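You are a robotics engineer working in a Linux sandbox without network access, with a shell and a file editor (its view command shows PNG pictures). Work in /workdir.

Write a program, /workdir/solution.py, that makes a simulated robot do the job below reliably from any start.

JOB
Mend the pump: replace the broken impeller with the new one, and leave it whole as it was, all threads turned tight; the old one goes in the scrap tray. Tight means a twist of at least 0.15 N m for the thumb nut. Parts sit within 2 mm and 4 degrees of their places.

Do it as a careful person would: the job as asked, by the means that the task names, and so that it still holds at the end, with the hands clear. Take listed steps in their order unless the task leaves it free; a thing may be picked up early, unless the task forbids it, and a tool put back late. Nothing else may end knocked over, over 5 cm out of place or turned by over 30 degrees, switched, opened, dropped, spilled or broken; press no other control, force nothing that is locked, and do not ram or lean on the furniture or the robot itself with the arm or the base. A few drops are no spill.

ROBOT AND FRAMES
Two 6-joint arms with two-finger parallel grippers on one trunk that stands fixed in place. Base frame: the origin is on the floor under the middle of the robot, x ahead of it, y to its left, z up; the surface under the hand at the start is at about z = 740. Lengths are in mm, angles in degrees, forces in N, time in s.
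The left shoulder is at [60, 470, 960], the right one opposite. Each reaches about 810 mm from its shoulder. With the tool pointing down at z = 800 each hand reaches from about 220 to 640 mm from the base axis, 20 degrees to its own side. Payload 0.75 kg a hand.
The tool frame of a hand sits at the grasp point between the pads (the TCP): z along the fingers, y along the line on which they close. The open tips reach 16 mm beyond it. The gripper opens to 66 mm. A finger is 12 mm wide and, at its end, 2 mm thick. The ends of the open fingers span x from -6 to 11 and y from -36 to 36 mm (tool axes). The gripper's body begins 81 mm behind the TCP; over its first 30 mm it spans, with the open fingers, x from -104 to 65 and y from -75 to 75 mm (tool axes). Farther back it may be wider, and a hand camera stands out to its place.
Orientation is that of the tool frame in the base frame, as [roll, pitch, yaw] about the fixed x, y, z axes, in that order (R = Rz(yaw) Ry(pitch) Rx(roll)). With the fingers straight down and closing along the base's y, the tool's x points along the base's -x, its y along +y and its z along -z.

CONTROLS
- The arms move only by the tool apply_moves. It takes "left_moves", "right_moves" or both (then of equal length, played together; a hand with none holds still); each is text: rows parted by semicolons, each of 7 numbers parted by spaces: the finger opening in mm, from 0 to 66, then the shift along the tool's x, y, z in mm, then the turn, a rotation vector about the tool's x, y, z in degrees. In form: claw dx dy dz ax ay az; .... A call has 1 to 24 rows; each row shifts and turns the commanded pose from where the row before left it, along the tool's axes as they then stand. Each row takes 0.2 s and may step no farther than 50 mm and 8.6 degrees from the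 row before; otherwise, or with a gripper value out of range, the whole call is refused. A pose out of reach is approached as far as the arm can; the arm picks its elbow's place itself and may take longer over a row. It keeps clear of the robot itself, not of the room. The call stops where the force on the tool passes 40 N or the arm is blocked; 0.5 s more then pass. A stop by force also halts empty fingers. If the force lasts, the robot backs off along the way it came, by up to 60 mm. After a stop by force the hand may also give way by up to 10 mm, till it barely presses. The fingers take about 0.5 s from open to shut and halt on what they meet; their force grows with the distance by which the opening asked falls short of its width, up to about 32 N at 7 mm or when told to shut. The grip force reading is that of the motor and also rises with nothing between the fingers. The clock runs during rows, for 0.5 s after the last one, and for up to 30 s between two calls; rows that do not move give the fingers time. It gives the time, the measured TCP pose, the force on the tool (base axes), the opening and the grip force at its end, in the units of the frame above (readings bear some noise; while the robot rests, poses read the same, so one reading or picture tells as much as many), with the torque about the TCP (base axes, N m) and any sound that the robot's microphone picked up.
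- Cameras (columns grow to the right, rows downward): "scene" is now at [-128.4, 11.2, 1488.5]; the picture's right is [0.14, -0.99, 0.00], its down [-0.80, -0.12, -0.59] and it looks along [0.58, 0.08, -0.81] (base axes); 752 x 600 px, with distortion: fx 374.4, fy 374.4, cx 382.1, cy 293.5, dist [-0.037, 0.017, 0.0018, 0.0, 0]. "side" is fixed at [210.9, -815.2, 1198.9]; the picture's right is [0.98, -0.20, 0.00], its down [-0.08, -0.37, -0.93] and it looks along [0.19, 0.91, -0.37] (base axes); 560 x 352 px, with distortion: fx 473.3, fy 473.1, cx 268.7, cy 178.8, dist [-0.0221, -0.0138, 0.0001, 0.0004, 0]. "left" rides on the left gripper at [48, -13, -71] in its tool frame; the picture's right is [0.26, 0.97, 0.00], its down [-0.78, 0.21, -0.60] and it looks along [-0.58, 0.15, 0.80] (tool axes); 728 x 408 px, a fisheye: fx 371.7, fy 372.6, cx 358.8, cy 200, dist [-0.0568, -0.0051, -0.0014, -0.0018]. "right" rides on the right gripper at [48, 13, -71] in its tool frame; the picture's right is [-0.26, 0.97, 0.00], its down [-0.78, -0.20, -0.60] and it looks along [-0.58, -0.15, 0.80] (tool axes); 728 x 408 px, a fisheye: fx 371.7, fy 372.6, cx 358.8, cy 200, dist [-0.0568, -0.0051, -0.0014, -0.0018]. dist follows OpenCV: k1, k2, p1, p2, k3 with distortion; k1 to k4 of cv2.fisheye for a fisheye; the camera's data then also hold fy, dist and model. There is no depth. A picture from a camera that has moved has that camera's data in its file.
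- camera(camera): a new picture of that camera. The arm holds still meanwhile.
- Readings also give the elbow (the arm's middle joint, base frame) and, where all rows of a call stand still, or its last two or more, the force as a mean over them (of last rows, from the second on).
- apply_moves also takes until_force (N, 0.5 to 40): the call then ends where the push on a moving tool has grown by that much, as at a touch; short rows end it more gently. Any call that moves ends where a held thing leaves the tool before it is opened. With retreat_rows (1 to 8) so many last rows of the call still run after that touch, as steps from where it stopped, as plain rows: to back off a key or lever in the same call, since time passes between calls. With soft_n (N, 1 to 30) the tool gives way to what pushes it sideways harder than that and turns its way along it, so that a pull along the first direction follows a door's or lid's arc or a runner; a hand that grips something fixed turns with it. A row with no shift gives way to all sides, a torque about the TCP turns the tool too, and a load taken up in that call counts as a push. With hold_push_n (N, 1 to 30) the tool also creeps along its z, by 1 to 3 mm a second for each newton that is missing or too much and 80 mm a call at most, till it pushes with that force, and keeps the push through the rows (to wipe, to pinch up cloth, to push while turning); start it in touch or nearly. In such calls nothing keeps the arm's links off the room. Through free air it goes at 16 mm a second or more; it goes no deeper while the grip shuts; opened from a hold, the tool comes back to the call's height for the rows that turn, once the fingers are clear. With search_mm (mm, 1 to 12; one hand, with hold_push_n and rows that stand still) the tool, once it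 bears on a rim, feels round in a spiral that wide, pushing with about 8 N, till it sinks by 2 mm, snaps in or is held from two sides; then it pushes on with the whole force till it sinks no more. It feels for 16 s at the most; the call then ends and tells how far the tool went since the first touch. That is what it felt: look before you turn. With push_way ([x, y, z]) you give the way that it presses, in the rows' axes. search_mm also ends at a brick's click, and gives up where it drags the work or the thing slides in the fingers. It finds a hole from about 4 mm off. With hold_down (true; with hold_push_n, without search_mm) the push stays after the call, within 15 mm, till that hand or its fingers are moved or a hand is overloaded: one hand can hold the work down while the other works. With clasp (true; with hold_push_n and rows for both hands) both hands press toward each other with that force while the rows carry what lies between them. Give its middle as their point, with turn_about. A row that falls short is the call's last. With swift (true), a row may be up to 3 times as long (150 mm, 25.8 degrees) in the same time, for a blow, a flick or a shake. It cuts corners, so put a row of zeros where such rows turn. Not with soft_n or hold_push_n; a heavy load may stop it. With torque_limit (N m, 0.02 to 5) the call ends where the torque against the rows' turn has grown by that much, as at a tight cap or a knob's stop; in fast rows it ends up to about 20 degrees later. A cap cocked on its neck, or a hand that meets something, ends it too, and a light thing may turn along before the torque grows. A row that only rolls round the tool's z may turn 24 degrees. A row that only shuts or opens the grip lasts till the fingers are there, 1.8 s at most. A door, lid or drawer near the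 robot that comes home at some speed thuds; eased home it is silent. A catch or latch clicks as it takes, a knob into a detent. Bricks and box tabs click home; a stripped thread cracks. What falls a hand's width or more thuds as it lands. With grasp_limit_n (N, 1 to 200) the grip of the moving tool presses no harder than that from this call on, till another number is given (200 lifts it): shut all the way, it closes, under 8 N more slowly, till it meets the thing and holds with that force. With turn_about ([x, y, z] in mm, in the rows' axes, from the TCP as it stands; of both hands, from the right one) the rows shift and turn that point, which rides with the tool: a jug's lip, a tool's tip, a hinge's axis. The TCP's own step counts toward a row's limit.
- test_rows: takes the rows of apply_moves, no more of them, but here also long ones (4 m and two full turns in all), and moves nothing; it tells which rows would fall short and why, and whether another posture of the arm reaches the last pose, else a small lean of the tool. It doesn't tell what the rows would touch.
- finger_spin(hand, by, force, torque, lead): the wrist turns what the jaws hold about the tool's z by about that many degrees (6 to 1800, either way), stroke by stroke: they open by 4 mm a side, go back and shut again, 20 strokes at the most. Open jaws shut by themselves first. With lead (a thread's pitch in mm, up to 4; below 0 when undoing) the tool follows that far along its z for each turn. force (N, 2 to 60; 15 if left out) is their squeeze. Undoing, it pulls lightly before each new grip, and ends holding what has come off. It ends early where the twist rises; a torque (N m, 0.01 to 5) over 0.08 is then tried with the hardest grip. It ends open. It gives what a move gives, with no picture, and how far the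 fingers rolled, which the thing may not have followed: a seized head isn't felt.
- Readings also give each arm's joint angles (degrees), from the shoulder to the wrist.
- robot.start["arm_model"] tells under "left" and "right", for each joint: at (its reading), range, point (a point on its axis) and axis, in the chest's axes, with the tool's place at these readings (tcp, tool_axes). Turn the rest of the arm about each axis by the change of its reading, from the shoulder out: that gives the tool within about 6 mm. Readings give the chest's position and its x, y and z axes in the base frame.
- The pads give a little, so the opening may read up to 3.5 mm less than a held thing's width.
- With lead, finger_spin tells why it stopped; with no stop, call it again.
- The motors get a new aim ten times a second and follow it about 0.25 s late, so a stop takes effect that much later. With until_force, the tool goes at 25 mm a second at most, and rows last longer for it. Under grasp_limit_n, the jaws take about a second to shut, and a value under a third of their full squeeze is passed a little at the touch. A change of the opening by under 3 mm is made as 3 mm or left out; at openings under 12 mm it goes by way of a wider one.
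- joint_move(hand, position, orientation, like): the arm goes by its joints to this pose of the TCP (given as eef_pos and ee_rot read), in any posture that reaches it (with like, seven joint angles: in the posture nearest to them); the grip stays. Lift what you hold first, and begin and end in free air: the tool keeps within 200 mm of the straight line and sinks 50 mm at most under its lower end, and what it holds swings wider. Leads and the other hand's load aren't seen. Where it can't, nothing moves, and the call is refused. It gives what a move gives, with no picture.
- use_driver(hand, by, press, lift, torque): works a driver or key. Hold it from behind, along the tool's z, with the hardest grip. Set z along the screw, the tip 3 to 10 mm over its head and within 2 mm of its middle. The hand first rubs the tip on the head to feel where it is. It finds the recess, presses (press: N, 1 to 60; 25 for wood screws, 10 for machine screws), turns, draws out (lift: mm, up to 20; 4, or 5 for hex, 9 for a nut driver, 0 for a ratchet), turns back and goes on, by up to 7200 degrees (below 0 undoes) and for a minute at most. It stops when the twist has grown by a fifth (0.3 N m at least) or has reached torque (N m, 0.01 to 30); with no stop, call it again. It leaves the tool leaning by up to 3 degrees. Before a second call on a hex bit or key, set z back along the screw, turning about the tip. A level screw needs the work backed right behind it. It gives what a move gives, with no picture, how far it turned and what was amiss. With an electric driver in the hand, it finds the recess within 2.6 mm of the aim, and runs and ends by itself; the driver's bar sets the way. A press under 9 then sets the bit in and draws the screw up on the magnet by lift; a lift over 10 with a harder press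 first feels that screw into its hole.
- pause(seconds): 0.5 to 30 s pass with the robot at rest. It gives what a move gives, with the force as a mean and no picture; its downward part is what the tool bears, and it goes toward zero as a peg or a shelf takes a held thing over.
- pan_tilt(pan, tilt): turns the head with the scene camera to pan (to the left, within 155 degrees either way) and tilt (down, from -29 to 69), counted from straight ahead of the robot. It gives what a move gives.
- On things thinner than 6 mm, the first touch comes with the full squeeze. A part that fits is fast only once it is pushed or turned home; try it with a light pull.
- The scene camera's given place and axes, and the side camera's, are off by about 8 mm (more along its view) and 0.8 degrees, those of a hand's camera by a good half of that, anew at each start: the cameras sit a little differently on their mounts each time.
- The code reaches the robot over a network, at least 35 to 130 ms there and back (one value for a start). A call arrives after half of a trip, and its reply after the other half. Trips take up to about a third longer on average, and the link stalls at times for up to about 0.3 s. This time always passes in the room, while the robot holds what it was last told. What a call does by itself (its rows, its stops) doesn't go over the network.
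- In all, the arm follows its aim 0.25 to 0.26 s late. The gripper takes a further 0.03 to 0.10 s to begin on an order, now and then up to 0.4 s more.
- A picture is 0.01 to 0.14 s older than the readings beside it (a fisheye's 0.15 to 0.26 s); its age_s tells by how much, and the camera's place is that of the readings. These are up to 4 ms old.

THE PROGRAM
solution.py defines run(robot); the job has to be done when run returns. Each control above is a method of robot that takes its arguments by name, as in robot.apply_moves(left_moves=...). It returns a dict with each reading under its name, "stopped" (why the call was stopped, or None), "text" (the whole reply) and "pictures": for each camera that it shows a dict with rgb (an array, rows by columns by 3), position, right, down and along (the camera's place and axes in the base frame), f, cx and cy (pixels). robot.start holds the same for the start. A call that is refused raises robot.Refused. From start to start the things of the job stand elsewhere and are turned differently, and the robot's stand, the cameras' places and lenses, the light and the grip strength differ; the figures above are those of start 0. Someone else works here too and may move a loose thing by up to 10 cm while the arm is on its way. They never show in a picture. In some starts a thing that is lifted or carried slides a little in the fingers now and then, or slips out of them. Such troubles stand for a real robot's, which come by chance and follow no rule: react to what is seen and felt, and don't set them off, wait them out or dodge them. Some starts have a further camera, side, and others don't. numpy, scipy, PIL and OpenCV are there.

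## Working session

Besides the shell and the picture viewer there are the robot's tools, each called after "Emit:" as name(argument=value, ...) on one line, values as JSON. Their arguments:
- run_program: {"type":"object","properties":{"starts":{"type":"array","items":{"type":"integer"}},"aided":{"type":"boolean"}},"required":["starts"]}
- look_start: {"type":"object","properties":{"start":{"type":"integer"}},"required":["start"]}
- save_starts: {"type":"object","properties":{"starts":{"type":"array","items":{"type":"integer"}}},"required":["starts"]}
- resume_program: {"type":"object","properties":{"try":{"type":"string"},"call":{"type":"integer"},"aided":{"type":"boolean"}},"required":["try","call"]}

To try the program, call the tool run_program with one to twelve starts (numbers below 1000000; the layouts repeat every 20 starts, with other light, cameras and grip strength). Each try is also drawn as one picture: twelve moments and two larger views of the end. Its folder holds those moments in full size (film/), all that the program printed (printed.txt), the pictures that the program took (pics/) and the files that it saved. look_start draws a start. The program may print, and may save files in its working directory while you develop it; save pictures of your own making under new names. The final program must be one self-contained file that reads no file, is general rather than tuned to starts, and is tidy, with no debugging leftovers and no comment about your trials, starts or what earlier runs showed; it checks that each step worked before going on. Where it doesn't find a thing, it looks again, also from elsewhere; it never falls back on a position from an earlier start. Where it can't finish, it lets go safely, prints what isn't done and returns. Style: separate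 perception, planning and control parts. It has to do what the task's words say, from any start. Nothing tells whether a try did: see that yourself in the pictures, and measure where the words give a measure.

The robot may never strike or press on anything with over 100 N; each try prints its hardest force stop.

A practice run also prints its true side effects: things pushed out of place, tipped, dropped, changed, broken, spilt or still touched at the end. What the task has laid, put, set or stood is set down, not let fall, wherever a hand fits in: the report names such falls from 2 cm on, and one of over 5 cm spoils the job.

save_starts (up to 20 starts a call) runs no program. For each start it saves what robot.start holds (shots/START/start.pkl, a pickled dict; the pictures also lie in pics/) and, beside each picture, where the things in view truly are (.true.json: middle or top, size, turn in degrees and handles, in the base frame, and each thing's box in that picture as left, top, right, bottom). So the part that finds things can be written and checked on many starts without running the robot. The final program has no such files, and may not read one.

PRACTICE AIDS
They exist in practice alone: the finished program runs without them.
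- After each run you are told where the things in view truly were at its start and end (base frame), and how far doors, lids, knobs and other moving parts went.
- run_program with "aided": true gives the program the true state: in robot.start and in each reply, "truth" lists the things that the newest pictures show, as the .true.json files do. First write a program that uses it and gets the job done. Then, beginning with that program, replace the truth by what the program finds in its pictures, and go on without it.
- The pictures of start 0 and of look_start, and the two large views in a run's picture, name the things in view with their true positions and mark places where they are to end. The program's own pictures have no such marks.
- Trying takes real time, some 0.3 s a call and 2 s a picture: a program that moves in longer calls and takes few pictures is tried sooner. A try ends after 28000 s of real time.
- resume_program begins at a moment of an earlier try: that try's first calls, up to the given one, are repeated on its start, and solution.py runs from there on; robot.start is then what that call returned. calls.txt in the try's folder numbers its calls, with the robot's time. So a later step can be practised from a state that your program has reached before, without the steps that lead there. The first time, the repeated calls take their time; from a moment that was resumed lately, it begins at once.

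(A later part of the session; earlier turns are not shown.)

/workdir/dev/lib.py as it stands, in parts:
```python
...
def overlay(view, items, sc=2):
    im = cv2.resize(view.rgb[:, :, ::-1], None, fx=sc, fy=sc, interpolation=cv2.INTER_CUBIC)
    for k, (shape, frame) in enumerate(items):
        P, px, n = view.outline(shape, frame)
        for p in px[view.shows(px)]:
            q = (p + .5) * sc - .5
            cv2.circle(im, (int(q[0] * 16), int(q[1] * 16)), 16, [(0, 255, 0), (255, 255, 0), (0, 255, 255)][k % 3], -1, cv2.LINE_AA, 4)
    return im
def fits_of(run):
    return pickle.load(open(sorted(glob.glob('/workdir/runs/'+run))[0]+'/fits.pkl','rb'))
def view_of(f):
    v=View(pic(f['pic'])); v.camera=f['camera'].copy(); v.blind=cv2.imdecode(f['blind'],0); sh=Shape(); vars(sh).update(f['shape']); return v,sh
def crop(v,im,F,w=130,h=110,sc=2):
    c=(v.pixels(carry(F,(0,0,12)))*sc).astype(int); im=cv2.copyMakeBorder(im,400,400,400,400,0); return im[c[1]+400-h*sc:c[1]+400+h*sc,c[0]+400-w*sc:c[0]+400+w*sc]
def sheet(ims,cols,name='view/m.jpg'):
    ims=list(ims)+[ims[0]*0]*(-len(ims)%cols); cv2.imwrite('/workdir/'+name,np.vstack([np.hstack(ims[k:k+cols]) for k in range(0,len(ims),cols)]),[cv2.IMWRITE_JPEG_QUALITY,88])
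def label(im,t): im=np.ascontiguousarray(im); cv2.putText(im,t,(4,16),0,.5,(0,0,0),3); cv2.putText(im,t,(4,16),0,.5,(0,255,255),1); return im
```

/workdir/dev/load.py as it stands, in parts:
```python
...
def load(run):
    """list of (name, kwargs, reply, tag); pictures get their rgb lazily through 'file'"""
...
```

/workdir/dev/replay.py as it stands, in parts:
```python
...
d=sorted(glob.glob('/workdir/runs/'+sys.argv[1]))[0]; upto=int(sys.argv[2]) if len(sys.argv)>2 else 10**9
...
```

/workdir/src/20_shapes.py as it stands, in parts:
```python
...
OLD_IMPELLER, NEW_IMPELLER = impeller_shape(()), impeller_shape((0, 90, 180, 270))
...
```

```bash
cd /workdir; cat src/60_skills.py src/70_job.py
```

```text
# ======================================================================================================
# Control: finding, taking, setting down and fitting parts
# ======================================================================================================


class Eyes:
    """Moves the cameras about and keeps the bench up to date. One arm works while the other waits at home."""

    def __init__(self, robot):
        self.robot = robot
        self.arms = [Arm(robot, "left"), Arm(robot, "right")]
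        self.bench = Bench()
        self.calibration = Calibration(self.arms)
        self.slip = np.zeros(3)

    def travel(self, arm, goal):
        """Goes up, over everything that stands on the table, and down to the goal."""
        for other in self.arms:
            if other is not arm and goal is not arm.home:
                self.go_home(other)
        load = self.bench.load_of(arm)
        level = self.bench.top() + 22 + (load.pinch + 12 if load else 18)
        start, end = (raised(at, max(0, level - at[2, 3])) for at in (arm.tool, goal))
        legs = [(start, 20), (end, 25 if load else 40)] if apart(start, end) > 15 else []
        for tool, pace in legs + [(goal, 20)]:
            tool = within_reach(arm, tool)
            if norm(step_of(inv(arm.tool) @ tool)) > 6:
                arm.move(tool, pace=pace)

    def go_home(self, arm):
        if norm((arm.tool - arm.home)[:3, 3]) > 40:
            self.travel(arm, arm.home)

    def scenes(self):
        """Pictures from the head with the arms out of the way, each from another angle."""
        for turn_to in (None, (18, 45), (-18, 45), (0, 52)):
            for arm in self.arms:
                self.go_home(arm)
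            if turn_to:
                self.robot.pan_tilt(pan=turn_to[0], tilt=turn_to[1])
            self.robot.pause(seconds=0.5)
            yield Scene(self.robot.camera(camera="scene")["pictures"]["scene"], self.slip)

    def survey(self):
        """Finds the board, the tray and the free room, and the pump if it is not yet known."""
        bench = self.bench
        for scene in self.scenes():
            bench.board, bench.tray = newest(scene.board(), bench.board), newest(scene.tray(), bench.tray)
            if bench.pump is None:
                bench.pump = scene.closed_pump(bench.pump_shape())
            if bench.board is not None and bench.tray is not None and bench.pump is not None:
                bench.room = scene.room()
                return
        raise Trouble("the pump, the board or the tray is not in sight")

    def calibrate(self, arm):
        """Learns how the camera sits and how far the joints are off, from three views of the pump."""
        for inward in (0, 120, 220):
            self.travel(arm, shift(0, -np.sign(arm.shoulder[1]) * inward, 0) @ arm.home)
            if arm.learn_mount():
                break
        for depth, swing in ((160, 0), (120, 40), (120, -40)):
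            self.travel(arm, viewpoint(arm, carry(self.bench.pump, 70 * UP), depth, swing))
            self.sight_pump(arm, arm.look())

    def align_head(self):
        """Learns how far the head's camera is off, from where it shows the pump."""
        seen = next(self.scenes()).closed_pump(self.bench.pump_shape())
        if seen is not None and apart(seen, self.bench.pump) < 40:
            self.slip += (self.bench.pump - seen)[:3, 3]

    def sight_pump(self, arm, view, unsure=None):
        """Where the pump stands as seen from this hand."""
        bench = self.bench
        fit = see_pump(view, bench.pump_shape(unsure), bench.pump)
        if not fit.good(0.4, 25):
            raise PumpGone("the pump is not where it was")
        bench.pump = self.calibration.learn(arm, view, fit, bench.pump)
        return fit.frame

    def find_pump(self):
        bench = self.bench
        for scene in self.scenes():
            fit = hunt(scene.view, bench.pump_shape(), bench.pump, 120, range(-45, 46, 5))[0]
            if fit.good(0.4):
                bench.pump = standing(fit.frame, TABLE)
                self.calibration.forget_pump()
                return

    def sight_held(self, part):
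        """Measures how the part sits in the fingers, and gives the picture with the part left out."""
        view = part.arm.look()
        fit = see_held(view, part, part.arm.tool)
        if not part.fills(part.arm.gap) or not fit.good(0.4, 25):
            raise Trouble(f"the {part.name} does not sit in the fingers")
        part.held = inv(part.arm.tool) @ fit.frame
        view.cover_up([carry(inv(view.camera) @ fit.frame, hull) for hull in part.shape.hulls()])
        return view

    def sight_mounted(self, arm, part, play):
        """Where a part stands on the pump, and how it lies to its seat. It may stand higher by about the play."""
        view = arm.look()
        seat = self.sight_pump(arm, view, part) @ part.seat
        shape = part.shape.plus(self.bench.pump_shape(part, without=True), inv(part.seat), edges=False)
        fit = locate(view, shape, raised(seat, play / 2), part.doubt(0.7, play, 0.5, 2))
        if not fit.good(0.4, 25):
            raise Trouble(f"the {part.name} is not on the pump")
        return fit.frame, step_of(inv(seat) @ fit.frame)

    def sight_standing(self, arm, part, radius):
        """Updates the place of a part that stands on the table, and tells whether it is there."""
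        fit = see_standing(arm.look(), part, part.frame, radius)
        found = fit.good() and not self.bench.taken(fit.frame, part)
        if found:
            part.frame = standing(fit.frame, fit.frame[2, 3])
        return found

    def visit(self, arm, part):
        """Looks down on the place of a part, and tells whether it is there."""
        arm.claw = part.opening
        self.travel(arm, viewpoint(arm, carry(part.frame, part.height * UP), 80))
        return self.sight_standing(arm, part, 30)

    def search(self, part):
        """Looks for a part with the head, and checks each likely place with a hand."""
        bench = self.bench
        last = part.frame
        for scene in self.scenes():
            around = raised(bench.board, BOARD_FLOOR) if last is None else last
            guesses = [guess for guess in scene.candidates(part, around) if not bench.taken(guess, part)]
            for guess in guesses[:3]:
                part.frame = standing(guess, bench.level(guess[:3, 3]))
                if self.visit(min(self.arms, key=lambda arm: norm(guess[:3, 3] - arm.shoulder)), part):
                    return
        part.frame = last
        raise Trouble(f"the {part.name} is nowhere to be seen")

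    def sight_tray(self, arm):
        """Looks at the tray from the hand, and tells whether it is about where it was."""
        bench, load = self.bench, self.bench.load_of(arm)
        view = self.sight_held(load) if load else arm.look()
        guess = hunt(view, TRAY, bench.tray, 30, range(-12, 13, 4))[0].frame
        fit = refine(view, TRAY, guess, doubt_of(4, 2, 1, 3))
        if fit.good(0.4, 25):
            bench.tray = standing(fit.frame, TABLE)
        return fit.good(0.4, 25)


class Hands(Eyes):
    """What the robot can do with a part."""

    FEELERS = [(0, 0, 0)] * 2 + [polar(radius, angle) for radius in (0.8, 1.5) for angle in range(0, 1800, 144)[:5]]

    def let_go(self, part):
        """Opens the fingers and draws the hand straight up."""
        arm = part.arm
        arm.relax()
        arm.grip(part.opening)
        part.arm = None
        arm.move(raised(arm.tool, 25), pace=8)

    def take(self, part, hold):
        """Takes the part from the table or off the pump. Tells whether it came free."""
        arm, bench = hold.arm, self.bench
        arm.claw = part.opening
        self.travel(arm, raised(hold.tool(part, bench.place_of(part)), 45))
        if part.mounted:
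            self.sight_pump(arm, arm.look(), part)
        arm.settle(raised(hold.tool(part, bench.place_of(part)), 24), within=3)
        if part.mounted:
            frame = self.sight_mounted(arm, part, 4 if part in bench.nuts else 1)[0]
        elif self.sight_standing(arm, part, 8):
            frame = part.frame
        else:
            raise Trouble(f"the {part.name} is gone")
        arm.settle(hold.tool(part, frame))
        arm.relax(0.5)
        arm.grip(0, grasp_limit_n=part.squeeze)
        if not part.fills(arm.gap):
            raise Trouble(f"the fingers did not close on the {part.name}")
        start = arm.tool
        if part.mounted and part in bench.nuts:
            arm.move(raised(start, 7), pace=2)
            if arm.tool[2, 3] < start[2, 3] + 3:
                arm.relax()
                arm.grip(part.opening)
                return False
        part.arm, part.held, part.mounted = arm, inv(start) @ frame, False
        arm.move(raised(start, 26), pace=3)
        arm.move(within_reach(arm, raised(start, 45)), pace=10)
        self.sight_held(part)
        return True

    def set_down(self, part, spot):
        """Lowers the part till it touches, and lets go."""
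        arm, bench = part.arm, self.bench
        heading = plan_hold(bench, arm, part, spot, lean_of(part)).heading
        self.travel(arm, hand_for(part, raised(spot, 30), heading))
        try:
            self.sight_held(part)
            clear = 8
        except Trouble:
            if not part.fills(arm.gap):
                raise
            clear = 24
        goal = hand_for(part, spot, heading)
        arm.move(raised(goal, clear), pace=8)
        lag = arm.tool[2, 3] - goal[2, 3] - clear
        for height in range(clear - 11 if clear < 12 else clear - 5, -25, -4):
            arm.move(raised(goal, height - lag), pace=3)
            if arm.tool[2, 3] > goal[2, 3] + height + 2.5:
                break
        part.frame = standing(arm.tool @ part.held, spot[2, 3])
        self.let_go(part)
        if not self.sight_standing(arm, part, 8):
            print(f"The {part.name} does not stand where it was set down.")

    def fetch(self, part, goal):
        """Gets the part into a hand that can bring it to the goal, by way of the table if no one arm does both."""
        bench = self.bench
        for _ in range(4):
            if part.arm:
                if can_bring(part, goal):
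                    return
                hold = Hold(part.arm, 0, lean_of(part), 0)
                spot = plan_spot(bench, part, self.arms, hold.lean)[0]
            else:
                if not part.mounted:
                    if part.frame is None or not self.visit(plan_route(bench, self.arms, part, goal)[0].arm, part):
                        self.search(part)
                hold, spot = plan_route(bench, self.arms, part, goal)
                self.take(part, hold)
            if spot is not None:
                self.set_down(part, spot)
        raise Trouble(f"the {part.name} cannot be brought to its place")

    def sight_both(self, part):
        """The pump's place, and the pose of the held part in the pump's frame."""
        pump = self.sight_pump(part.arm, self.sight_held(part))
        return pump, inv(pump) @ part.arm.tool @ part.held

    def dock(self, part):
        """Threads the held part onto its studs or shaft, and lowers it till it rests."""
        arm, bench = part.arm, self.bench
        hover = part.hover
        heading = None if part is bench.cover else plan_hold(bench, arm, part, bench.pump @ hover, lean_of(part)).heading
        self.travel(arm, hand_for(part, raised(bench.pump @ hover, 35), heading))
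        pump, _ = self.sight_both(part)
        inward = polar(0.25, bearing(arm.shoulder - pump[:3, 3]))
        for feeler in self.FEELERS:
            aim = shift(*inward + feeler)
            for attempt in range(4):
                arm.settle(hand_for(part, aim @ pump @ hover, heading), part.held[:3, 3], 0.35 if attempt else 0.8)
                pump, _ = self.sight_both(part)
                miss = step_of(inv(aim @ pump @ hover) @ arm.tool @ part.held)
                if norm(miss[:2]) < 0.5 and abs(miss[2]) < 2 and (heading is not None or abs(miss[5]) < 0.6):
                    break
            goal = hand_for(part, aim @ pump @ hover, heading)
            arm.sink(raised(goal, -9))
            if self.height_of(part) < part.mouth - 2.2:
                for push in (3, 8):
                    arm.move(raised(arm.tool, part.rest - self.height_of(part) - push), pace=3)
                    if self.height_of(part) < part.rest + 1.8:
                        return
            arm.move(raised(goal, 6), pace=3)
        raise Trouble(f"the {part.name} does not go on")

    def height_of(self, part):
        """How high the held part is in the pump's frame. The arm may be bent by a touch, so it learns nothing."""
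        view = self.sight_held(part)
        fit = see_pump(view, self.bench.pump_shape(), self.bench.pump)
        return (inv(fit.frame if fit.good(0.4, 25) else self.bench.pump) @ part.arm.tool @ part.held)[2, 3]

    def press_home(self, part):
        """Presses the part on till it holds against a light pull."""
        arm = part.arm
        for force in (28, 33, 37):
            arm.move(raised(arm.tool, -46), pace=2, until_force=force, may_stop=True)
            arm.relax()
            pressed = arm.tool
            arm.move(raised(pressed, 9), pace=2)
            if arm.tool[2, 3] < pressed[2, 3] + 4 and self.height_of(part) < part.seat[2, 3] + 1.5:
                return
        raise Trouble(f"the {part.name} does not snap on")

    def strokes(self, nut, way):
        """Readies the open hand for one stroke after another, and gives the arm and the range of its roll."""
        bench = self.bench
        hold = min((plan_hold(bench, arm, nut, bench.place_of(nut)) for arm in self.arms), key=lambda hold: hold.cost)
        arm = hold.arm
        arm.claw = STROKE_OPENING
        self.travel(arm, raised(hold.tool(nut, bench.place_of(nut)), 45))
        self.sight_pump(arm, arm.look(), nut)
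        for _ in range(40):
            arm.settle(raised(hold.tool(nut, bench.place_of(nut)), 26), within=3)
            tool = hold.tool(nut, raised(self.sight_mounted(arm, nut, 4)[0], 0.5 * way))
            arm.settle(tool, within=0.7)
            arm.relax(0.5)
            low, high = plan_sweep(bench, nut, arm, tool)
            middle, undone = arm.joints[5], nut.undone
            while True:
                yield arm, low, middle, high
                drift = carry(arm.tool, PINCH) - carry(tool, PINCH) - UP * (nut.undone - undone) * LEAD / 360
                if norm(drift[:2]) > 2.5 or abs(drift[2]) > 2.5 or not nut.fills(arm.gap):
                    break
            arm.roll_to(middle, STROKE_OPENING)
        raise Trouble("the hand does not stay on the thumb nut")

    def stroke(self, nut, arm, start, angle, **options):
        """Turns the nut by one stroke, and tells whether the hand got through."""
        arm.roll_to(start, STROKE_OPENING)
        before = arm.joints[5]
        through = arm.roll(angle, 0, lead=LEAD, may_stop=True, **options)
        if nut.fills(arm.gap):
            nut.undone -= arm.joints[5] - before
        return through

    def leave_nut(self, arm, middle):
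        arm.roll_to(middle, STROKE_OPENING)
        arm.move(raised(arm.tool, 25), pace=8)

    def unscrew(self, nut, angle):
        """Undoes the nut till it has been turned back by this angle in all."""
        for arm, low, middle, high in self.strokes(nut, -1):
            self.stroke(nut, arm, high, low - high, grasp_limit_n=200 if nut.undone < 100 else 24)
            if nut.undone >= angle:
                return self.leave_nut(arm, middle)

    def screw_tight(self, nut):
        """Runs the nut down and turns it till the twist is well over what counts as tight."""
        limit = 0.1
        for arm, low, middle, high in self.strokes(nut, 1):
            angle = min(high - low, max(100, nut.undone - 100))
            start = np.clip(middle - angle / 2, low, high - angle)
            through = self.stroke(nut, arm, start, angle, grasp_limit_n=20, torque_limit=limit)
            if through and nut.undone > -60:
                continue
            if self.try_twist(nut, arm, middle) > TIGHT + 0.06:
                self.leave_nut(arm, middle)
                if self.sight_mounted(arm, nut, 2)[1][2] < 1.5:
                    nut.undone = 0.0
                    return
                raise Trouble("the thumb nut binds before it is down")
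            limit = min(0.18, limit + 0.02 * (not through))
            if nut.undone < -2500:
                raise Trouble("the thumb nut does not get tight")

    def try_twist(self, nut, arm, middle):
        """Turns the nut on slowly with a firm grip, and gives the twist beyond the wrist's own friction."""
        arm.roll_to(middle - 22, STROKE_OPENING)
        arm.roll(12, STROKE_OPENING, rate=3)
        friction = arm.twist
        arm.roll(18, 0, rate=3, grasp_limit_n=29)
        return abs(arm.twist - friction) * nut.fills(arm.gap)


# ======================================================================================================
# The job
# ======================================================================================================


class Job(Hands):
    """The steps of the job. Each can be begun anew from whatever state a mishap has left."""

    def steps(self):
        bench = self.bench
        steps = [("find the things", self.prepare)]
        steps += [(f"take off thumb nut {k + 1}", partial(self.remove, nut)) for k, nut in enumerate(bench.nuts)]
        steps += [("take off the cover", partial(self.remove, bench.cover)),
                  ("put the broken impeller in the scrap tray", self.scrap),
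                  ("press the new impeller on", partial(self.mount, bench.new)),
                  ("put the cover on", partial(self.mount, bench.cover))]
        steps += [(f"screw thumb nut {k + 1} tight", partial(self.mount, nut)) for k, nut in enumerate(bench.nuts)]
        return steps

    def prepare(self):
        self.survey()
        for arm in self.arms:
            self.calibrate(arm)
        self.align_head()

    def remove(self, part):
        """Takes a nut or the cover off the pump and stands it on a free spot."""
        bench = self.bench
        if part.mounted or part.arm:
            self.survey()
        if part.arm:
            return self.set_down(part, plan_spot(bench, part, [part.arm], lean_of(part))[0])
        for angle in THREAD + np.array([60, 600, 1300, 2400]):
            if not part.mounted:
                return
            if part in bench.nuts and part.undone < angle:
                self.unscrew(part, angle)
            hold, spot = plan_removal(bench, self.arms, part)
            if self.take(part, hold):
                return self.set_down(part, spot)
        raise Trouble(f"the {part.name} does not come off")

    def scrap(self):
        bench, part = self.bench, self.bench.old
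        self.survey()
        if not (part.lying and in_tray(bench, part.frame)):
            self.fetch(part, plan_scrap_spot(bench, self.arms))
            arm = part.arm
            self.travel(arm, within_reach(arm, viewpoint(arm, carry(bench.tray, 15 * UP), 150)))
            if not self.sight_tray(arm):
                self.survey()
            self.set_down(part, plan_scrap_spot(bench, [arm]))
        arm = min(self.arms, key=lambda arm: norm(bench.tray[:3, 3] - arm.shoulder))
        if not self.visit(arm, part):
            self.search(part)
        self.travel(arm, viewpoint(arm, carry(bench.tray, 15 * UP), 150))
        self.sight_tray(arm)
        if not in_tray(bench, part.frame):
            raise Trouble("the broken impeller is not in the tray")

    def mount(self, part):
        """Puts a part on the pump and makes it fast."""
        bench = self.bench
        if not part.mounted:
            self.fetch(part, bench.pump @ part.hover)
            self.dock(part)
            if part is bench.new:
                self.press_home(part)
                part.seat = part.seat @ pose(about_z(bearing((inv(bench.pump) @ part.arm.tool @ part.held)[:, 0])))
            arm, part.mounted, part.undone = part.arm, True, THREAD
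            self.let_go(part)
            if part not in bench.nuts:
                off = self.sight_mounted(arm, part, 2)[1]
                if norm(off[:3]) > 2.5:
                    raise Trouble(f"the {part.name} does not sit right")
        if part in bench.nuts:
            self.screw_tight(part)

    def recover(self, trouble):
        """Brings the hands out of the work, and notes a part that was lost from the fingers."""
        bench = self.bench
        for arm in self.arms:
            arm.rest()
            part = bench.load_of(arm)
            if part and not part.fills(arm.gap):
                frame = arm.tool @ part.held
                part.arm, part.frame = None, standing(frame, bench.level(frame[:3, 3]))
            if not bench.load_of(arm):
                arm.grip(min(66, max(arm.gap + 10, 30)))
            if apart(arm.tool, arm.home) > 40:
                arm.move(within_reach(arm, raised(arm.tool, 30)), pace=5)
        if isinstance(trouble, PumpGone):
            self.find_pump()

    def persist(self, action, attempts=5):
        """Does a step, beginning it anew after each mishap. Tells whether it was done."""
        trouble = None
        for _ in range(attempts):
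            try:
                if trouble:
                    self.recover(trouble)
                action()
                return True
            except (Trouble, self.robot.Refused) as mishap:
                trouble = mishap
                print(f"Mishap: {mishap}.")
        return False

    def withdraw(self):
        """Sets down whatever is still held and takes the hands away."""
        for arm in self.arms:
            part = self.bench.load_of(arm)
            if part:
                self.set_down(part, plan_spot(self.bench, part, [arm], lean_of(part))[0])
            self.go_home(arm)


def run(robot):
    job = Job(robot)
    steps = job.steps()
    while steps and job.persist(steps[0][1]):
        print(f"Done: {steps.pop(0)[0]}.")
    if steps:
        job.persist(partial(job.recover, None))
        print("Not done: " + "; ".join(name for name, _ in steps) + ".")
    job.persist(job.withdraw)
```

```bash
cd /workdir; cat dev/trace.py dev/replay.py dev/lib.py dev/mock.py dev/b.sh dev/build.py; ls runs | tail -12; ls runs/036_start0 runs/036_start0/pics | head -50
```

```text
import pickle as _pk, traceback as _tb, time as _time, types as _types
np.set_printoptions(precision=1, suppress=True, linewidth=200)
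_T = _types.SimpleNamespace(out=None, robot=None, depth=0, fits=[], job=None, hook=None)
def say(*a):
    r = _T.robot
    print('%4d %4.0f' % (len(r.log) - 1, r.now), ' ' * _T.depth, *[('%.2f' % x if isinstance(x, float) else x) for x in a], file=_T.out, flush=True)
class _Log:
    def __init__(s, robot):
        s._r = robot; s.start = robot.start; s.Refused = robot.Refused; s.now = 0; s.truth = robot.start.get('truth', [])
        s.log = [('start', {}, s._slim(robot.start), None)]
    def _slim(s, r):
        o = {k: v for k, v in r.items() if k != 'pictures'}
        o['pictures'] = {c: {k: v for k, v in p.items() if k != 'rgb'} for c, p in r.get('pictures', {}).items()}
        return o
    def __getattr__(s, name):
        f = getattr(s._r, name)
        def g(**kw):
            try: r = f(**kw)
            except s.Refused as e:
                s.log.append((name, kw, {'refused': str(e), 'pictures': {}}, None)); say('REFUSED', e); raise
            s.log.append((name, kw, s._slim(r), None)); s.now = r.get('time', s.now)
            if name == 'camera': s.truth = r.get('truth', [])
            odd = [l for l in r.get('text', '').split('\n') if 'heard' in l or 'out of reach' in l]
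            if r.get('stopped') or odd: say('!!', str(r.get('stopped'))[:70], *[o[:90] for o in odd])
            return r
        return g
def _true(name, near=None):
    c = [t for t in _T.robot.truth if t['name'].endswith(name) and 'centre' in t]
    if not c: return ''
    t = min(c, key=lambda t: norm(np.array(t['centre'])[:2] - near[:2, 3]) if near is not None else 0)
    return 'true %s y%.0f t%.0f' % ([round(x) for x in t['centre']], t['yaw'], t.get('tilt', 0))
def _f(F): return 'None' if F is None else '(%.1f %.1f %.1f y%.1f t%.1f)' % (*F[:3, 3], bearing(F[:, 0]), tilt_of(F))
def _wrap(owner, name, before=None, after=None):
    get, put = (owner.__getitem__, owner.__setitem__) if isinstance(owner, dict) else (lambda n: getattr(owner, n), lambda n, v: setattr(owner, n, v))
    f = get(name)
    def g(*a, **k):
        if before: say(name, *before(*a, **k)); _T.depth += 1
        n = len(_T.robot.log)
        try: r = f(*a, **k)
        finally:
            if before: _T.depth -= 1
        _T.calls = len(_T.robot.log) - n
        if after: say(name + '>', *after(r, *a, **k))
        return r
    put(name, g)
def _fit(tag):
    def after(r, view, shape, expected, *a):
        if isinstance(shape, Part):
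            expected = expected @ shape.held if tag == 'held' else expected; name = shape.name; shape = shape.shape
        else: name = 'motor'
        if _T.hook: _T.hook(tag, view, shape, expected, r)
        return '%.2f/%d' % (r.share, r.count), 'd', step_of(inv(expected) @ r.frame), _f(r.frame), _true(name, r.frame)
    return after
def _hold(h): return '%s h%.0f l%.0f c%.1f' % (h.arm.side, h.heading, h.lean, h.cost)
def _arm(a): return 'p', carry(a.tool, PINCH), 'F', np.array(a.reply[a.side + '_force']), 'tw %.2f gap %.1f' % (a.twist, a.gap)
def instrument():
    G = globals()
    _wrap(G, 'see_pump', after=_fit('pump')); _wrap(G, 'see_held', after=_fit('held')); _wrap(G, 'see_standing', after=_fit('standing'))
    _wrap(G, 'find_fingers', after=lambda r, v, t, g: ('%.2f/%d' % (r.share, r.count), step_of(inv(t) @ r.frame)))
    _wrap(G, 'plan_sweep', after=lambda r, *a: (np.array(r),))
    _wrap(Calibration, 'forget_pump', after=lambda *a: ())
    _wrap(Arm, 'settle', after=lambda r, a, t, point=PINCH, *x, **k: ('n%d' % (_T.calls // 3), carry(a.tool, point) - carry(t, point), 'reach %.0f' % stretch(a, t)))
    _wrap(Arm, 'grip', after=lambda r, a, *x, **k: _arm(a))
    _wrap(Eyes, 'survey', after=lambda r, j: ('pump', _f(j.bench.pump), 'board', _f(j.bench.board), _true('board'), 'tray', _f(j.bench.tray), _true('tray')))
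    _wrap(Eyes, 'calibrate', lambda j, a: (a.side,), lambda r, j, a: (a.offsets, _f(j.bench.pump)))
    _wrap(Eyes, 'align_head', after=lambda r, j: (j.slip,))
    _wrap(Eyes, 'sight_mounted', after=lambda r, j, a, p, play: (p.name, r[1], _true(p.name, r[0])))
    _wrap(Eyes, 'sight_tray', after=lambda r, j, a: (r, _f(j.bench.tray), _true('tray')))
    for n in ('search',): _wrap(Eyes, n, lambda j, p: (p.name,))
    _wrap(Eyes, 'find_pump', lambda j: ())
    _wrap(Hands, 'take', lambda j, p, h: (p.name, _hold(h)), lambda r, j, p, h: (r, *_arm(h.arm)))
    _wrap(Hands, 'set_down', lambda j, p, s: (p.name, _f(s)))
    _wrap(Hands, 'let_go', lambda j, p: _arm(p.arm))
    _wrap(Hands, 'dock', lambda j, p: (p.name, 'lean %.0f' % lean_of(p)))
    _wrap(Hands, 'sight_both', after=lambda r, j, p: (step_of(inv(p.hover) @ r[1]),))
    _wrap(Hands, 'height_of', after=lambda r, j, p: (r, *_arm(p.arm)))
    _wrap(Hands, 'press_home', lambda j, p: ())
    _wrap(Hands, 'stroke', after=lambda r, j, n, a, s, ang, **k: ('%.0f undone %.0f' % (ang, n.undone), r, *_arm(a)))
    _wrap(Hands, 'try_twist', after=lambda r, j, n, a, m: (float(r), *_arm(a)))
    _wrap(Job, 'recover', lambda j, t: ('*****', t))
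    for n in ('remove', 'mount'): _wrap(Job, n, lambda j, p: ('=====', p.name))
    _wrap(Job, 'scrap', lambda j: ('=====',))
_run = run
def run(robot, out='dev.txt', dump=True):
    _T.out = open(out, 'w'); _T.robot = w = _Log(robot); instrument()
    try:
        _run(w)
        r = w.camera(camera='scene'); say('END', *[(t['name'], t['centre'], t['yaw'], t.get('tilt')) for t in w.truth if 'centre' in t and any(x in t['name'] for x in ('pump m', 'pump c', 'nut', 'imp', 'tray'))])
    except Exception:
        print(_tb.format_exc()[-600:]); say(_tb.format_exc())
    finally:
        if dump: _pk.dump(w.log, open('log.pkl', 'wb'))
"""python3 dev/replay.py RUN [upto]: re-runs the run's own program on its logged replies; caches every fit with its view in RUN/fits.pkl"""
import sys,pickle,glob,os,cv2,io,contextlib
d=sorted(glob.glob('/workdir/runs/'+sys.argv[1]))[0]; upto=int(sys.argv[2]) if len(sys.argv)>2 else 10**9
G={}; exec(open(d+'/solution.py').read(),G); log=pickle.load(open(d+'/log.pkl','rb'))
class Done(BaseException): pass
class Replay:
    class Refused(Exception): pass
    def __init__(s): s.i=0; s.start=s.full(0)
    def full(s,i):
        r=dict(log[i][2]); r['pictures']={c:dict(p) for c,p in r['pictures'].items()}
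        for c,p in r['pictures'].items():
            f=d+'/pics/%03d_%s.png'%(i,c)
            if not os.path.exists(f): f='/workdir/shots/%d/pics/000_%s.png'%(int(d.split('start')[-1])%20,c)
            p['rgb']=cv2.imread(f)[:,:,::-1].copy(); p['file']=f; s.last=p
        return r
    def __getattr__(s,name):
        def g(**kw):
            s.i+=1
            if s.i>=min(len(log),upto): raise Done()
            if log[s.i][0]!=name: print('DIVERGED at',s.i,name,log[s.i][0],file=sys.stderr); raise Done()
            if 'refused' in log[s.i][2]: raise s.Refused(log[s.i][2]['refused'])
            return s.full(s.i)
        return g
R=Replay(); fits=[]
def hook(tag,view,shape,expected,fit):
    p={k:v for k,v in R.last.items() if k!='rgb'}
    fits.append(dict(call=R.i,tag=tag,pic=p,camera=view.camera.copy(),blind=cv2.imencode('.png',view.blind)[1],shape=dict(vars(shape)),expected=expected.copy(),frame=fit.frame.copy(),share=fit.share,count=fit.count,truth=log[R.i][2].get('truth',[]),
        arms={a.side:dict(tool=a.tool,mount=a.mount,gap=a.gap) for a in jobs[0].arms}))
jobs=[]; init=G['Eyes'].__init__
def init2(s,r): init(s,r); jobs.append(s)
G['Eyes'].__init__=init2; G['_T'].hook=hook
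try:
    with contextlib.redirect_stdout(io.StringIO()): G['run'](R,'/tmp/replay_%s.txt'%os.path.basename(d),False)
except Done: pass
pickle.dump(fits,open(d+'/fits.pkl','wb')); print(os.path.basename(d),R.i,len(fits))
import glob,pickle,json,sys,os
sys.path.insert(0,'/workdir/dev')
exec(''.join(open(f).read() for f in sorted(glob.glob('/workdir/src/*.py'))))
from load import *
np.set_printoptions(precision=2, suppress=True, linewidth=200)
def shot(n):
    s=pickle.load(open(f'/workdir/shots/{n}/start.pkl','rb')); t={}
    for f in glob.glob(f'/workdir/shots/{n}/pics/*.true.json'):
        for q in json.load(open(f))['things']:
            if 'centre' in q and not any(o['centre']==q['centre'] for o in t.get(q['name'],[])): t.setdefault(q['name'],[]).append(q)
    return s,t
def overlay(view, items, sc=2):
    im = cv2.resize(view.rgb[:, :, ::-1], None, fx=sc, fy=sc, interpolation=cv2.INTER_CUBIC)
    for k, (shape, frame) in enumerate(items):
        P, px, n = view.outline(shape, frame)
        for p in px[view.shows(px)]:
            q = (p + .5) * sc - .5
            cv2.circle(im, (int(q[0] * 16), int(q[1] * 16)), 16, [(0, 255, 0), (255, 255, 0), (0, 255, 255)][k % 3], -1, cv2.LINE_AA, 4)
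    return im
def fits_of(run):
    return pickle.load(open(sorted(glob.glob('/workdir/runs/'+run))[0]+'/fits.pkl','rb'))
def view_of(f):
    v=View(pic(f['pic'])); v.camera=f['camera'].copy(); v.blind=cv2.imdecode(f['blind'],0); sh=Shape(); vars(sh).update(f['shape']); return v,sh
def crop(v,im,F,w=130,h=110,sc=2):
    c=(v.pixels(carry(F,(0,0,12)))*sc).astype(int); im=cv2.copyMakeBorder(im,400,400,400,400,0); return im[c[1]+400-h*sc:c[1]+400+h*sc,c[0]+400-w*sc:c[0]+400+w*sc]
def sheet(ims,cols,name='view/m.jpg'):
    ims=list(ims)+[ims[0]*0]*(-len(ims)%cols); cv2.imwrite('/workdir/'+name,np.vstack([np.hstack(ims[k:k+cols]) for k in range(0,len(ims),cols)]),[cv2.IMWRITE_JPEG_QUALITY,88])
def label(im,t): im=np.ascontiguousarray(im); cv2.putText(im,t,(4,16),0,.5,(0,0,0),3); cv2.putText(im,t,(4,16),0,.5,(0,255,255),1); return im
"""Dry run with an ideal arm and mocked perception, to catch plain errors."""
import sys; sys.path.insert(0,'/workdir/dev')
exec(open('/workdir/dev/lib.py').read())
exec(open('/workdir/dev/trace.py').read())
s,t=shot(int(sys.argv[1]))
class Fake:
    class Refused(Exception): pass
    def __init__(f):
        f.start=s; f.r={k:v for k,v in s.items() if k!='pictures'}; f.r.update(stopped=None,text='',time=0)
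        f.T={a:pose(Rotation.from_euler('xyz',s[a+'_ee_rot'],degrees=True).as_matrix(),s[a+'_eef_pos']) for a in('left','right')}
        f.M={a:inv(f.T[a])@View(s['pictures'][a]).camera for a in f.T}
    def rep(f,dt):
        for a,T in f.T.items(): f.r[a+'_eef_pos']=T[:3,3].copy(); f.r[a+'_ee_rot']=Rotation.from_matrix(T[:3,:3]).as_euler('xyz',degrees=True)
        f.r['time']+=dt; return dict(f.r)
    def apply_moves(f,**k):
        a='left' if 'left_moves' in k else 'right'; rows=np.array([[float(x) for x in r.split()] for r in k[a+'_moves'].split(';')])
        for r in rows:
            assert norm(r[1:4])<=50 and (norm(r[4:])<=8.6 or abs(r[6])<=24)
            if not ('until_force' in k or _T.stuck): f.T[a]=f.T[a]@step(r[1:])
        _T.stuck=max(0,_T.stuck-1) if 'until_force' not in k else 2
        f.r[a+'_finger_gap']=rows[-1][0] or _T.width; f.r[a+'_torque']=f.T[a][:3,2]*(0.4 if rows[-1][0]==0 else .1)
        sh=np.array([60,470 if a=='left' else -470,960.]); j=backward(f.T[a],sh); d=norm(carry(f.T[a],(0,0,-HAND))-sh)
        if d>596 or j[4]<12 or abs(j[5])>172: say('LIMIT',d,j)
        return f.rep(.5+.2*len(rows))
    def joint_move(f,hand,position,orientation,like): f.T[hand]=pose(Rotation.from_euler('xyz',orientation,degrees=True).as_matrix(),position); return f.rep(.9)
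    def pause(f,seconds): return f.rep(seconds)
    def pan_tilt(f,**k): return f.rep(1)
    def camera(f,camera):
        p=dict(s['pictures'][camera])
        if camera!='scene': C=f.T[camera]@f.M[camera]; p.update(position=C[:3,3],right=C[:3,0],down=C[:3,1],along=C[:3,2])
        return {'pictures':{camera:p}}
_T.stuck=0; _T.width=23
ok=lambda F:Fit(F,.9,100,np.eye(6)*.1)
see_pump=lambda v,sh,e:ok(e); see_standing=lambda v,p,e,r:ok(e); see_held=lambda v,p,t:ok(t@p.held); find_fingers=lambda v,t,g:ok(t)
locate=lambda v,sh,e,d,*a:ok(e); Eyes.sight_tray=lambda j,a:True
_take=Hands.take
def take(j,p,h):
    _T.width=p.width; r=_take(j,p,h); return r
Hands.take=take
_st=Hands.strokes
def st(j,n,w): _T.width=23; return _st(j,n,w)
Hands.strokes=st
Hands.height_of=lambda j,p: min(p.seat[2,3],(inv(j.bench.pump)@p.arm.tool@p.held)[2,3])
if 'scrap tray' not in t: Scene.tray=lambda s:upright(540,-260,TABLE,-90)
run(Fake(),'/tmp/mock.txt',False); print(_T.robot.now,len(_T.robot.log),sum(e[0]=='camera' for e in _T.robot.log))
#!/bin/bash
cd /workdir; python3 dev/build.py dev/trace.py && python3 -m py_compile solution.py
import sys,glob
s=''.join(open(f).read() for f in sorted(glob.glob('/workdir/src/*.py')))
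for f in sys.argv[1:]: s+='\n\n'+open(f).read()
open('/workdir/solution.py','w').write(s.rstrip('\n')+'\n')
033_start15
034_start10
034_start11
035_start11
036_start0
036_start1
036_start10
036_start11
036_start2
036_start3
036_start6
036_start8
runs/036_start0:
calls.txt
dev.txt
film
film.png
fits.pkl
log.pkl
pics
printed.txt
solution.py

runs/036_start0/pics:
000_left.json
000_left.png
000_right.json
000_right.png
000_scene.json
000_scene.png
000_side.json
000_side.png
007_scene.json
007_scene.png
010_left.json
010_left.png
015_left.json
015_left.png
020_left.json
020_left.png
025_left.json
025_left.png
031_right.json
031_right.png
035_right.json
035_right.png
040_right.json
040_right.png
045_right.json
045_right.png
050_scene.json
050_scene.png
052_scene.json
052_scene.png
057_left.json
057_left.png
063_left.json
063_left.png
099_left.json
099_left.png
112_left.json
112_left.png
```

```bash
cd /workdir; python3 - <<'E'
import pickle
log=pickle.load(open('runs/036_start0/log.pkl','rb'))
for i in range(0,22): print(i,log[i][0],str(log[i][1])[:100],log[i][2].get('time'))
E
head -24 runs/036_start0/calls.txt | cut -c1-120; head -12 runs/036_start0/dev.txt | cut -c1-250; head -12 /tmp/replay_036_start0.txt | cut -c1-250; cat dev/load.py
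```

```text
0 start {} 0.0
1 apply_moves {'left_moves': '66.000 5.799 39.287 -12.351 1.317 -1.657 0.027; 66.000 5.738 36.939 -0.733 -0.015 -0 1.7
2 apply_moves {'left_moves': '66.000 -3.264 -1.535 0.591 0.001 -0.052 -0.148'} 2.5
3 apply_moves {'right_moves': '66.000 -5.599 -41.083 -6.648 -1.738 -1.104 -0.200; 66.000 -6.669 -38.300 6.310 0.04 4.7
4 apply_moves {'right_moves': '66.000 -1.898 1.244 0.607 0.084 0.340 0.149'} 5.5
5 pause {'seconds': 0.5} 6.5
6 camera {'camera': 'scene'} None
7 apply_moves {'left_moves': '66.000 0.000 0.000 -0.000 -0.000 0.000 -0.000'} 9.9
8 pause {'seconds': 0.5} 11.0
9 camera {'camera': 'left'} None
10 apply_moves {'left_moves': '66.000 -0.869 -39.776 5.831 0.104 -0.023 5.919; 66.000 -1.466 -38.144 5.303 0.084 0. 14.3
11 apply_moves {'left_moves': '66.000 1.296 1.328 -3.176 -0.004 -0.350 -0.448'} 15.0
12 pause {'seconds': 0.5} 16.1
13 camera {'camera': 'left'} None
14 apply_moves {'left_moves': '66.000 -3.566 -0.554 12.513 -0.420 0.434 -7.064; 66.000 -4.459 -0.330 4.307 -0.154 - 18.7
15 apply_moves {'left_moves': '66.000 1.173 2.313 -3.352 0.046 0.113 0.155'} 19.5
16 pause {'seconds': 0.5} 20.6
17 camera {'camera': 'left'} None
18 apply_moves {'left_moves': '66.000 -1.950 3.950 -3.273 0.205 -0.296 8.118; 66.000 -1.427 2.354 0.053 0.002 -0.01 23.4
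19 apply_moves {'left_moves': '66.000 -0.529 -1.298 0.200 0.069 0.104 -0.145'} 24.2
20 pause {'seconds': 0.5} 25.2
21 camera {'camera': 'left'} None
1 1.7 s apply_moves
2 2.5 s apply_moves
3 4.7 s apply_moves
4 5.5 s apply_moves
5 6.5 s pause
6 6.6 s camera
7 9.9 s apply_moves
8 11.0 s pause
9 11.1 s camera
10 14.3 s apply_moves
11 15.0 s apply_moves
12 16.1 s pause
13 16.2 s camera
14 18.7 s apply_moves
15 19.5 s apply_moves
16 20.6 s pause
17 20.6 s camera
18 23.4 s apply_moves
19 24.2 s apply_moves
20 25.2 s pause
21 25.3 s camera
22 28.6 s apply_moves
23 29.4 s apply_moves
24 30.2 s apply_moves
   6    6  survey> pump (326.3 -4.7 740.0 y-75.2 t0.0) board (378.2 216.0 740.0 y-92.0 t0.0) true [379, 228, 749] y-91 t0 tray (498.6 -233.5 740.0 y-102.9 t0.0) true [509, -221, 755] y-102 t0
   6    6  calibrate left
   9   11   find_fingers> 1.00/120 [ 4.1  1.8 -9.4  0.2  0.   0.1]
  13   16   see_pump> 0.82/496 d [-11.9  19.3  -0.7   1.1   0.9   2. ] (341.9 11.7 739.3 y-73.2 t1.4) true [335, 4, 784] y-74 t0
  17   21   see_pump> 0.76/471 d [ 0.9 -0.3  0.3 -0.  -0.4 -0. ] (331.2 -0.8 740.3 y-74.1 t0.4) true [335, 4, 784] y-74 t0
  21   25   see_pump> 0.72/487 d [0.1 0.3 0.3 0.1 0.  0.1] (331.2 0.8 740.3 y-74.3 t0.1) true [335, 4, 784] y-74 t0
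  21   25  calibrate> [-0.5 -1.   1.4 -1.3 -1.8  0.8] (330.9 0.7 740.0 y-74.4 t0.0)
  21   25  calibrate right
  26   31   find_fingers> 0.98/120 [ 3.8  0.3 -8.1 -0.  -0.1  0. ]
  30   36   see_pump> 0.82/533 d [ 6.9 10.9 -0.6  1.  -1.5  0. ] (343.2 -3.1 739.4 y-74.4 t1.8) true [335, 4, 784] y-74 t0
  34   40   see_pump> 0.80/465 d [-0.4  0.2  0.3  0.  -0.1 -0.1] (334.6 4.0 740.3 y-74.3 t0.1) true [335, 4, 784] y-74 t0
  38   45   see_pump> 0.76/503 d [0.1 0.2 0.4 0.1 0.  0.1] (335.4 4.0 740.4 y-74.0 t0.1) true [335, 4, 784] y-74 t0
   6    6  survey> pump (326.1 -4.8 740.0 y-75.3 t0.0) board (378.4 215.9 740.0 y-91.9 t0.0) true [379, 228, 749] y-91 t0 tray (499.6 -234.7 740.0 y-103.2 t0.0) true [509, -221, 755] y-102 t0
   6    6  calibrate left
   9   11   find_fingers> 0.99/120 [ 4.1  1.8 -9.4  0.1  0.   0.1]
  13   16   see_pump> 0.37/295 d [ -16.9 -117.7    2.2    0.    -0.9  -11.3] (208.0 -18.2 742.2 y-86.6 t0.9) true [335, 4, 784] y-74 t0
  13   16  recover ***** the pump is not where it was
import pickle,glob,cv2,os
def load(run):
    """list of (name, kwargs, reply, tag); pictures get their rgb lazily through 'file'"""
    run=run if os.path.isdir(run) else sorted(glob.glob(f'/workdir/runs/{run}*'))[-1]
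    log=pickle.load(open(glob.glob(run+'/**/log.pkl',recursive=True)[0],'rb'))
    files={}
    for f in sorted(glob.glob(run+'/pics/*.png'),key=lambda f:int(os.path.basename(f).split('_')[0])):
        files.setdefault(os.path.basename(f)[:-4].split('_',1)[1],[]).append(f)
    need={}
    for e in log:
        for c,p in e[2]['pictures'].items(): need.setdefault(c,[]).append(p)
    for c,ps in need.items():
        for p,f in zip(ps[::-1],files.get(c,[])[::-1]): p['file']=f
    return log
def pic(p):
    q=dict(p); q['rgb']=cv2.imread(p['file'])[:,:,::-1].copy(); return q
```

```bash
cd /workdir; python3 - <<'E'
s=open('dev/replay.py').read()
s=s.replace("log=pickle.load(open(d+'/log.pkl','rb'))","sys.path.insert(0,'/workdir/dev'); from load import load; log=load(d)")
s=s.replace("""            f=d+'/pics/%03d_%s.png'%(i,c)
            if not os.path.exists(f): f='/workdir/shots/%d/pics/000_%s.png'%(int(d.split('start')[-1])%20,c)
            p['rgb']=cv2.imread(f)[:,:,::-1].copy(); p['file']=f; s.last=p""","""            p['rgb']=cv2.imread(p['file'])[:,:,::-1].copy(); s.last=p""")
open('dev/replay.py','w').write(s)
E
export OMP_NUM_THREADS=1; time (for s in 0 1 3 8; do python3 dev/replay.py 036_start$s; done & for s in 2 6 10 11; do python3 dev/replay.py 036_start$s; done; wait)
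```

```text
036_start2 1883 230
036_start0 781 111
036_start6 1236 252
036_start10 1583 196
036_start1 752 108
036_start11 116 11
036_start3 1049 166
036_start8 1024 162
real	6m25.700s
user	9m56.819s
sys	0m13.767s
```

```bash
cd /workdir
grep -n "=====" runs/036_start0/dev.txt | cut -c1-80; awk '/===== new imp/{f=1} f' runs/036_start0/dev.txt | head -60 | cut -c1-200
```

```text
15:  42   50  remove ===== thumb nut
66: 157  227  remove ===== thumb nut
99: 231  353  remove ===== thumb nut
129: 300  474  remove ===== cover
145: 336  516  scrap =====
166: 378  562  mount ===== new impeller
203: 470  661  mount ===== new impeller
221: 555  780  mount ===== new impeller
239: 627  870  mount ===== new impeller
257: 702  968  mount ===== new impeller
 378  562  mount ===== new impeller
 378  562   search new impeller
 385  570    see_standing> 0.95/175 d [-4.2 -7.2 -1.  -0.   0.  -3.8] (309.6 265.1 745.0 y-66.7 t0.0) true [309, 265, 757] y24 t0
 385  570   take new impeller left h-37 l0 c0.1
 389  574    settle> n1 [2.  0.6 2.1] reach 326
 391  576    see_standing> 0.90/169 d [-0.3  0.   0.3 -0.1 -0.   0.1] (309.6 265.3 745.2 y-66.6 t0.1) true [309, 265, 757] y24 t0
 397  582    settle> n2 [-0.1  0.3  0.1] reach 324
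 399  584    grip> p [309.3 265.7 766.1] F [-0.7  1.   4. ] tw -0.07 gap 12.9
 403  589    see_held> 0.70/83 d [-0.3  0.1  0.6 -0.5  0.7 -1.4] (309.1 264.7 792.0 y-68.5 t1.0) true [309, 264, 804] y22 t0
 403  589   take> True p [309.  264.8 812.2] F [-1.   0.6 -4.8] tw -0.07 gap 12.9
 403  589   dock new impeller lean 1
 407  594    see_held> 0.79/84 d [-0.3 -0.3  0.4 -0.2  0.1 -0.2] (334.0 7.8 859.1 y-91.4 t1.2) true [333, 8, 871] y-1 t0
 407  594    see_pump> 0.90/130 d [ 0.3  0.2 -0.3 -0.1  0.1 -0.2] (335.6 4.2 739.7 y-75.3 t0.1) true [334, 5, 784] y-75 t0
 407  594    sight_both> [ -4.1  -0.9  31.5  -0.6   0.9 -16.1]
 413  601    settle> n2 [-0.8 -0.1 -0.7] reach 549
 415  602    see_held> 0.81/84 d [ 0.1 -0.2  0.4  0.2 -0.4 -0.4] (335.0 3.8 827.2 y-91.2 t0.3) true [334, 4, 838] y0 t1
 415  602    see_pump> 0.94/111 d [-0.2 -0.1 -0.3 -0.1  0.1  0. ] (335.7 4.4 739.7 y-75.2 t0.1) true [334, 5, 784] y-75 t0
 415  602    sight_both> [  0.2  -0.9  -0.5   0.1  -0.4 -16. ]
 421  609    settle> n2 [ 0.   0.3 -0. ] reach 550
 423  610    see_held> 0.61/83 d [-0.9 -0.  -0.9  0.1  0.6 -4.7] (335.8 5.8 826.2 y-95.5 t0.8) true [335, 5, 836] y-7 t1
 423  610    see_pump> 0.90/110 d [-0.4  0.1 -0.2 -0.   0.1 -0. ] (335.9 4.5 739.8 y-75.2 t0.1) true [334, 5, 784] y-75 t0
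 423  610    sight_both> [ -1.3   0.2  -1.6   0.    0.7 -20.3]
 441  630    settle> n6 [-0.1 -0.   0.3] reach 549
 443  632    see_held> 0.70/84 d [ 0.6  0.1 -0.5  0.2 -0.3 -1.3] (335.8 3.9 827.2 y-97.0 t0.3) true [335, 4, 837] y-7 t1
 443  632    see_pump> 0.89/114 d [-0.  -0.1  0.  -0.   0.   0. ] (335.8 4.2 740.0 y-75.2 t0.0) true [334, 5, 784] y-75 t0
 443  632    sight_both> [  0.2  -0.1  -0.8   0.1  -0.3 -21.8]
 446  634    see_held> 0.79/85 d [ 0.3  0.2 -0.6  0.1 -0.  -0.8] (335.8 4.3 820.5 y-97.8 t0.2) true [334, 4, 831] y-8 t1
 446  634    see_pump> 0.92/111 d [-1.1 -0.3 -3.1 -0.2  0.4  0.1] (335.3 5.2 736.9 y-75.1 t0.4) true [334, 5, 784] y-75 t0
 446  634    height_of> 83.59 p [335.8   4.5 841.9] F [-1.5  3.7  6.3] tw -0.01 gap 12.2
 450  638    settle> n1 [-0.4  0.   0.5] reach 550
 452  639    see_held> 0.68/82 d [ 0.1 -0.  -0.2 -0.3  0.2 -1. ] (335.1 4.4 827.0 y-98.9 t0.3) true [334, 5, 838] y-8 t1
 452  639    see_pump> 0.91/112 d [-0.  -0.2  0.  -0.   0.1  0. ] (335.7 4.2 740.0 y-75.2 t0.1) true [334, 5, 784] y-75 t0
 452  639    sight_both> [ -0.6  -0.6  -1.   -0.2  -0.1 -23.7]
 465  655    !! stopped in row 5 (left hand): the held thing left the tool; the comman
 465  655  recover ***** the left arm stopped: stopped in row 5 (left hand): the held thing left the tool; the commanded pose is now the measured one
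 467  658   grip> p [368.   25.4 889.6] F [ 4.2 -4.4  1.1] tw 0.04 gap 30.0
 470  661   grip> p [ 324.1 -400.3 1013.3] F [ 0.1 -0.1 -0.6] tw 0.02 gap 39.9
 470  661  mount ===== new impeller
 473  667   see_standing> 0.39/159 d [30.2  0.4 -0.2  0.2 -0.  76.9] (363.3 -3.7 739.8 y-22.5 t0.2) true [355, 17, 826] y-17 t23
 473  667   search new impeller
 482  679    see_standing> 0.23/173 d [ 21.5 -24.5   0.3  -0.    0.   12.8] (395.7 -8.7 740.3 y-58.4 t0.1) true [355, 17, 826] y-16 t23
 489  689    see_standing> 0.33/139 d [-14.9 -30.9  -1.4  -0.   -0.1  26.3] (389.5 -134.1 738.6 y-45.2 t0.1) true [355, 17, 826] y-16 t23
 495  698    see_standing> 0.27/175 d [ 21.6 -19.    0.5   0.1  -0.   85.5] (389.9 -4.8 740.5 y-13.9 t0.1) true [355, 17, 826] y-16 t23
 505  712    see_standing> 0.27/175 d [ -3.6 -33.3  -0.2   0.2  -0.2   9.6] (383.9 -5.2 739.8 y-29.3 t0.3) true [355, 17, 826] y-16 t23
 508  715    see_standing> 0.32/175 d [ 26.  -15.7   0.1  -0.1   0.2  -5.3] (389.1 -4.8 740.1 y-105.0 t0.2) true [355, 17, 826] y-16 t23
 511  718    see_standing> 0.29/128 d [ -7.9 -29.    0.1  -0.   -0.   73.5] (376.4 15.4 740.1 y4.1 t0.1) true [355, 17, 826] y-16 t23
 521  733    see_standing> 0.25/173 d [  5.4 -21.   -0.1   0.    0.1  83. ] (399.8 14.8 739.9 y13.3 t0.1) true [355, 17, 826] y-16 t23
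 528  743    see_standing> 0.48/166 d [-11.7 -15.5  -2.8  -0.2  -0.   87. ] (395.1 -136.0 737.2 y48.7 t0.2) true [355, 17, 826] y-16 t23
 534  752    see_standing> 0.25/175 d [ -5.6 -20.6  -0.    0.   -0.1  48.4] (400.4 14.2 740.0 y11.2 t0.1) true [355, 17, 826] y-16 t23
 544  766    see_standing> 0.20/175 d [ -4.3 -14.6   0.   -0.1  -0.1  49.1] (399.9 12.7 740.0 y9.0 t0.1) true [355, 17, 826] y-16 t23
 547  769    see_standing> 0.22/172 d [  9.5 -14.   -0.1  -0.   -0.1  16.2] (399.7 13.4 739.9 y-81.3 t0.1) true [355, 17, 826] y-16 t23
 550  772    see_standing> 0.20/160 d [-9.4 -8.7  0.2 -0.1 -0.1 10.5] (402.8 27.3 740.2 y-61.4 t0.1) true [355, 17, 826] y-16 t23
 550  772  recover ***** the new impeller is nowhere to be seen
 552  776   grip> p [412.4  27.6 838. ] F [ 2.7 -3.4 -0.1] tw 0.00 gap 40.0
 555  780   grip> p [ 325.6 -398.4 1013.9] F [2.4 0.9 1.3] tw 0.10 gap 39.9
 555  780  mount ===== new impeller
 559  785   see_standing> 0.37/159 d [28.3  1.8 -0.2  0.1  0.1 70.3] (365.0 -2.0 739.8 y-29.1 t0.2) true [355, 17, 826] y-17 t23
 559  785   search new impeller
 568  797    see_standing> 0.19/175 d [-4.1 -9.1 -0.2 -0.1 -0.1 51.1] (404.0 17.0 739.8 y11.0 t0.2) true [355, 18, 826] y-17 t23
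 571  800    see_standing> 0.22/141 d [ 25.2 -11.5  -0.1  -0.1  -0.   14.8] (412.3 -6.4 739.9 y-55.7 t0.1) true [355, 18, 826] y-17 t23
```

```bash
cd /workdir; cat > /tmp/v.py <<'E'
import sys; sys.path.insert(0,'/workdir/dev')
from lib import *
ims=[]
for s in (0,1,3,8,2,10):
    F=[f for f in fits_of('036_start%d'%s) if f['tag']=='held' and len(f['shape']['points'])==len(NEW_IMPELLER.points)]
    for f in F[1:2]:
        v,sh=view_of(f); sc=3
        a=cv2.resize(v.rgb[:,:,::-1],None,fx=sc,fy=sc,interpolation=cv2.INTER_CUBIC)
        b=overlay(v,[(sh,f['frame'])],sc)
        ims+=[label(crop(v,a,f['frame'],110,75,sc),'s%d c%d'%(s,f['call'])),label(crop(v,b,f['frame'],110,75,sc),'%.2f/%d'%(f['share'],f['count']))]
sheet(ims[:6],2); sheet(ims[6:],2,'view/m2.jpg')
E
python3 /tmp/v.py
```

```text
(no output)
```

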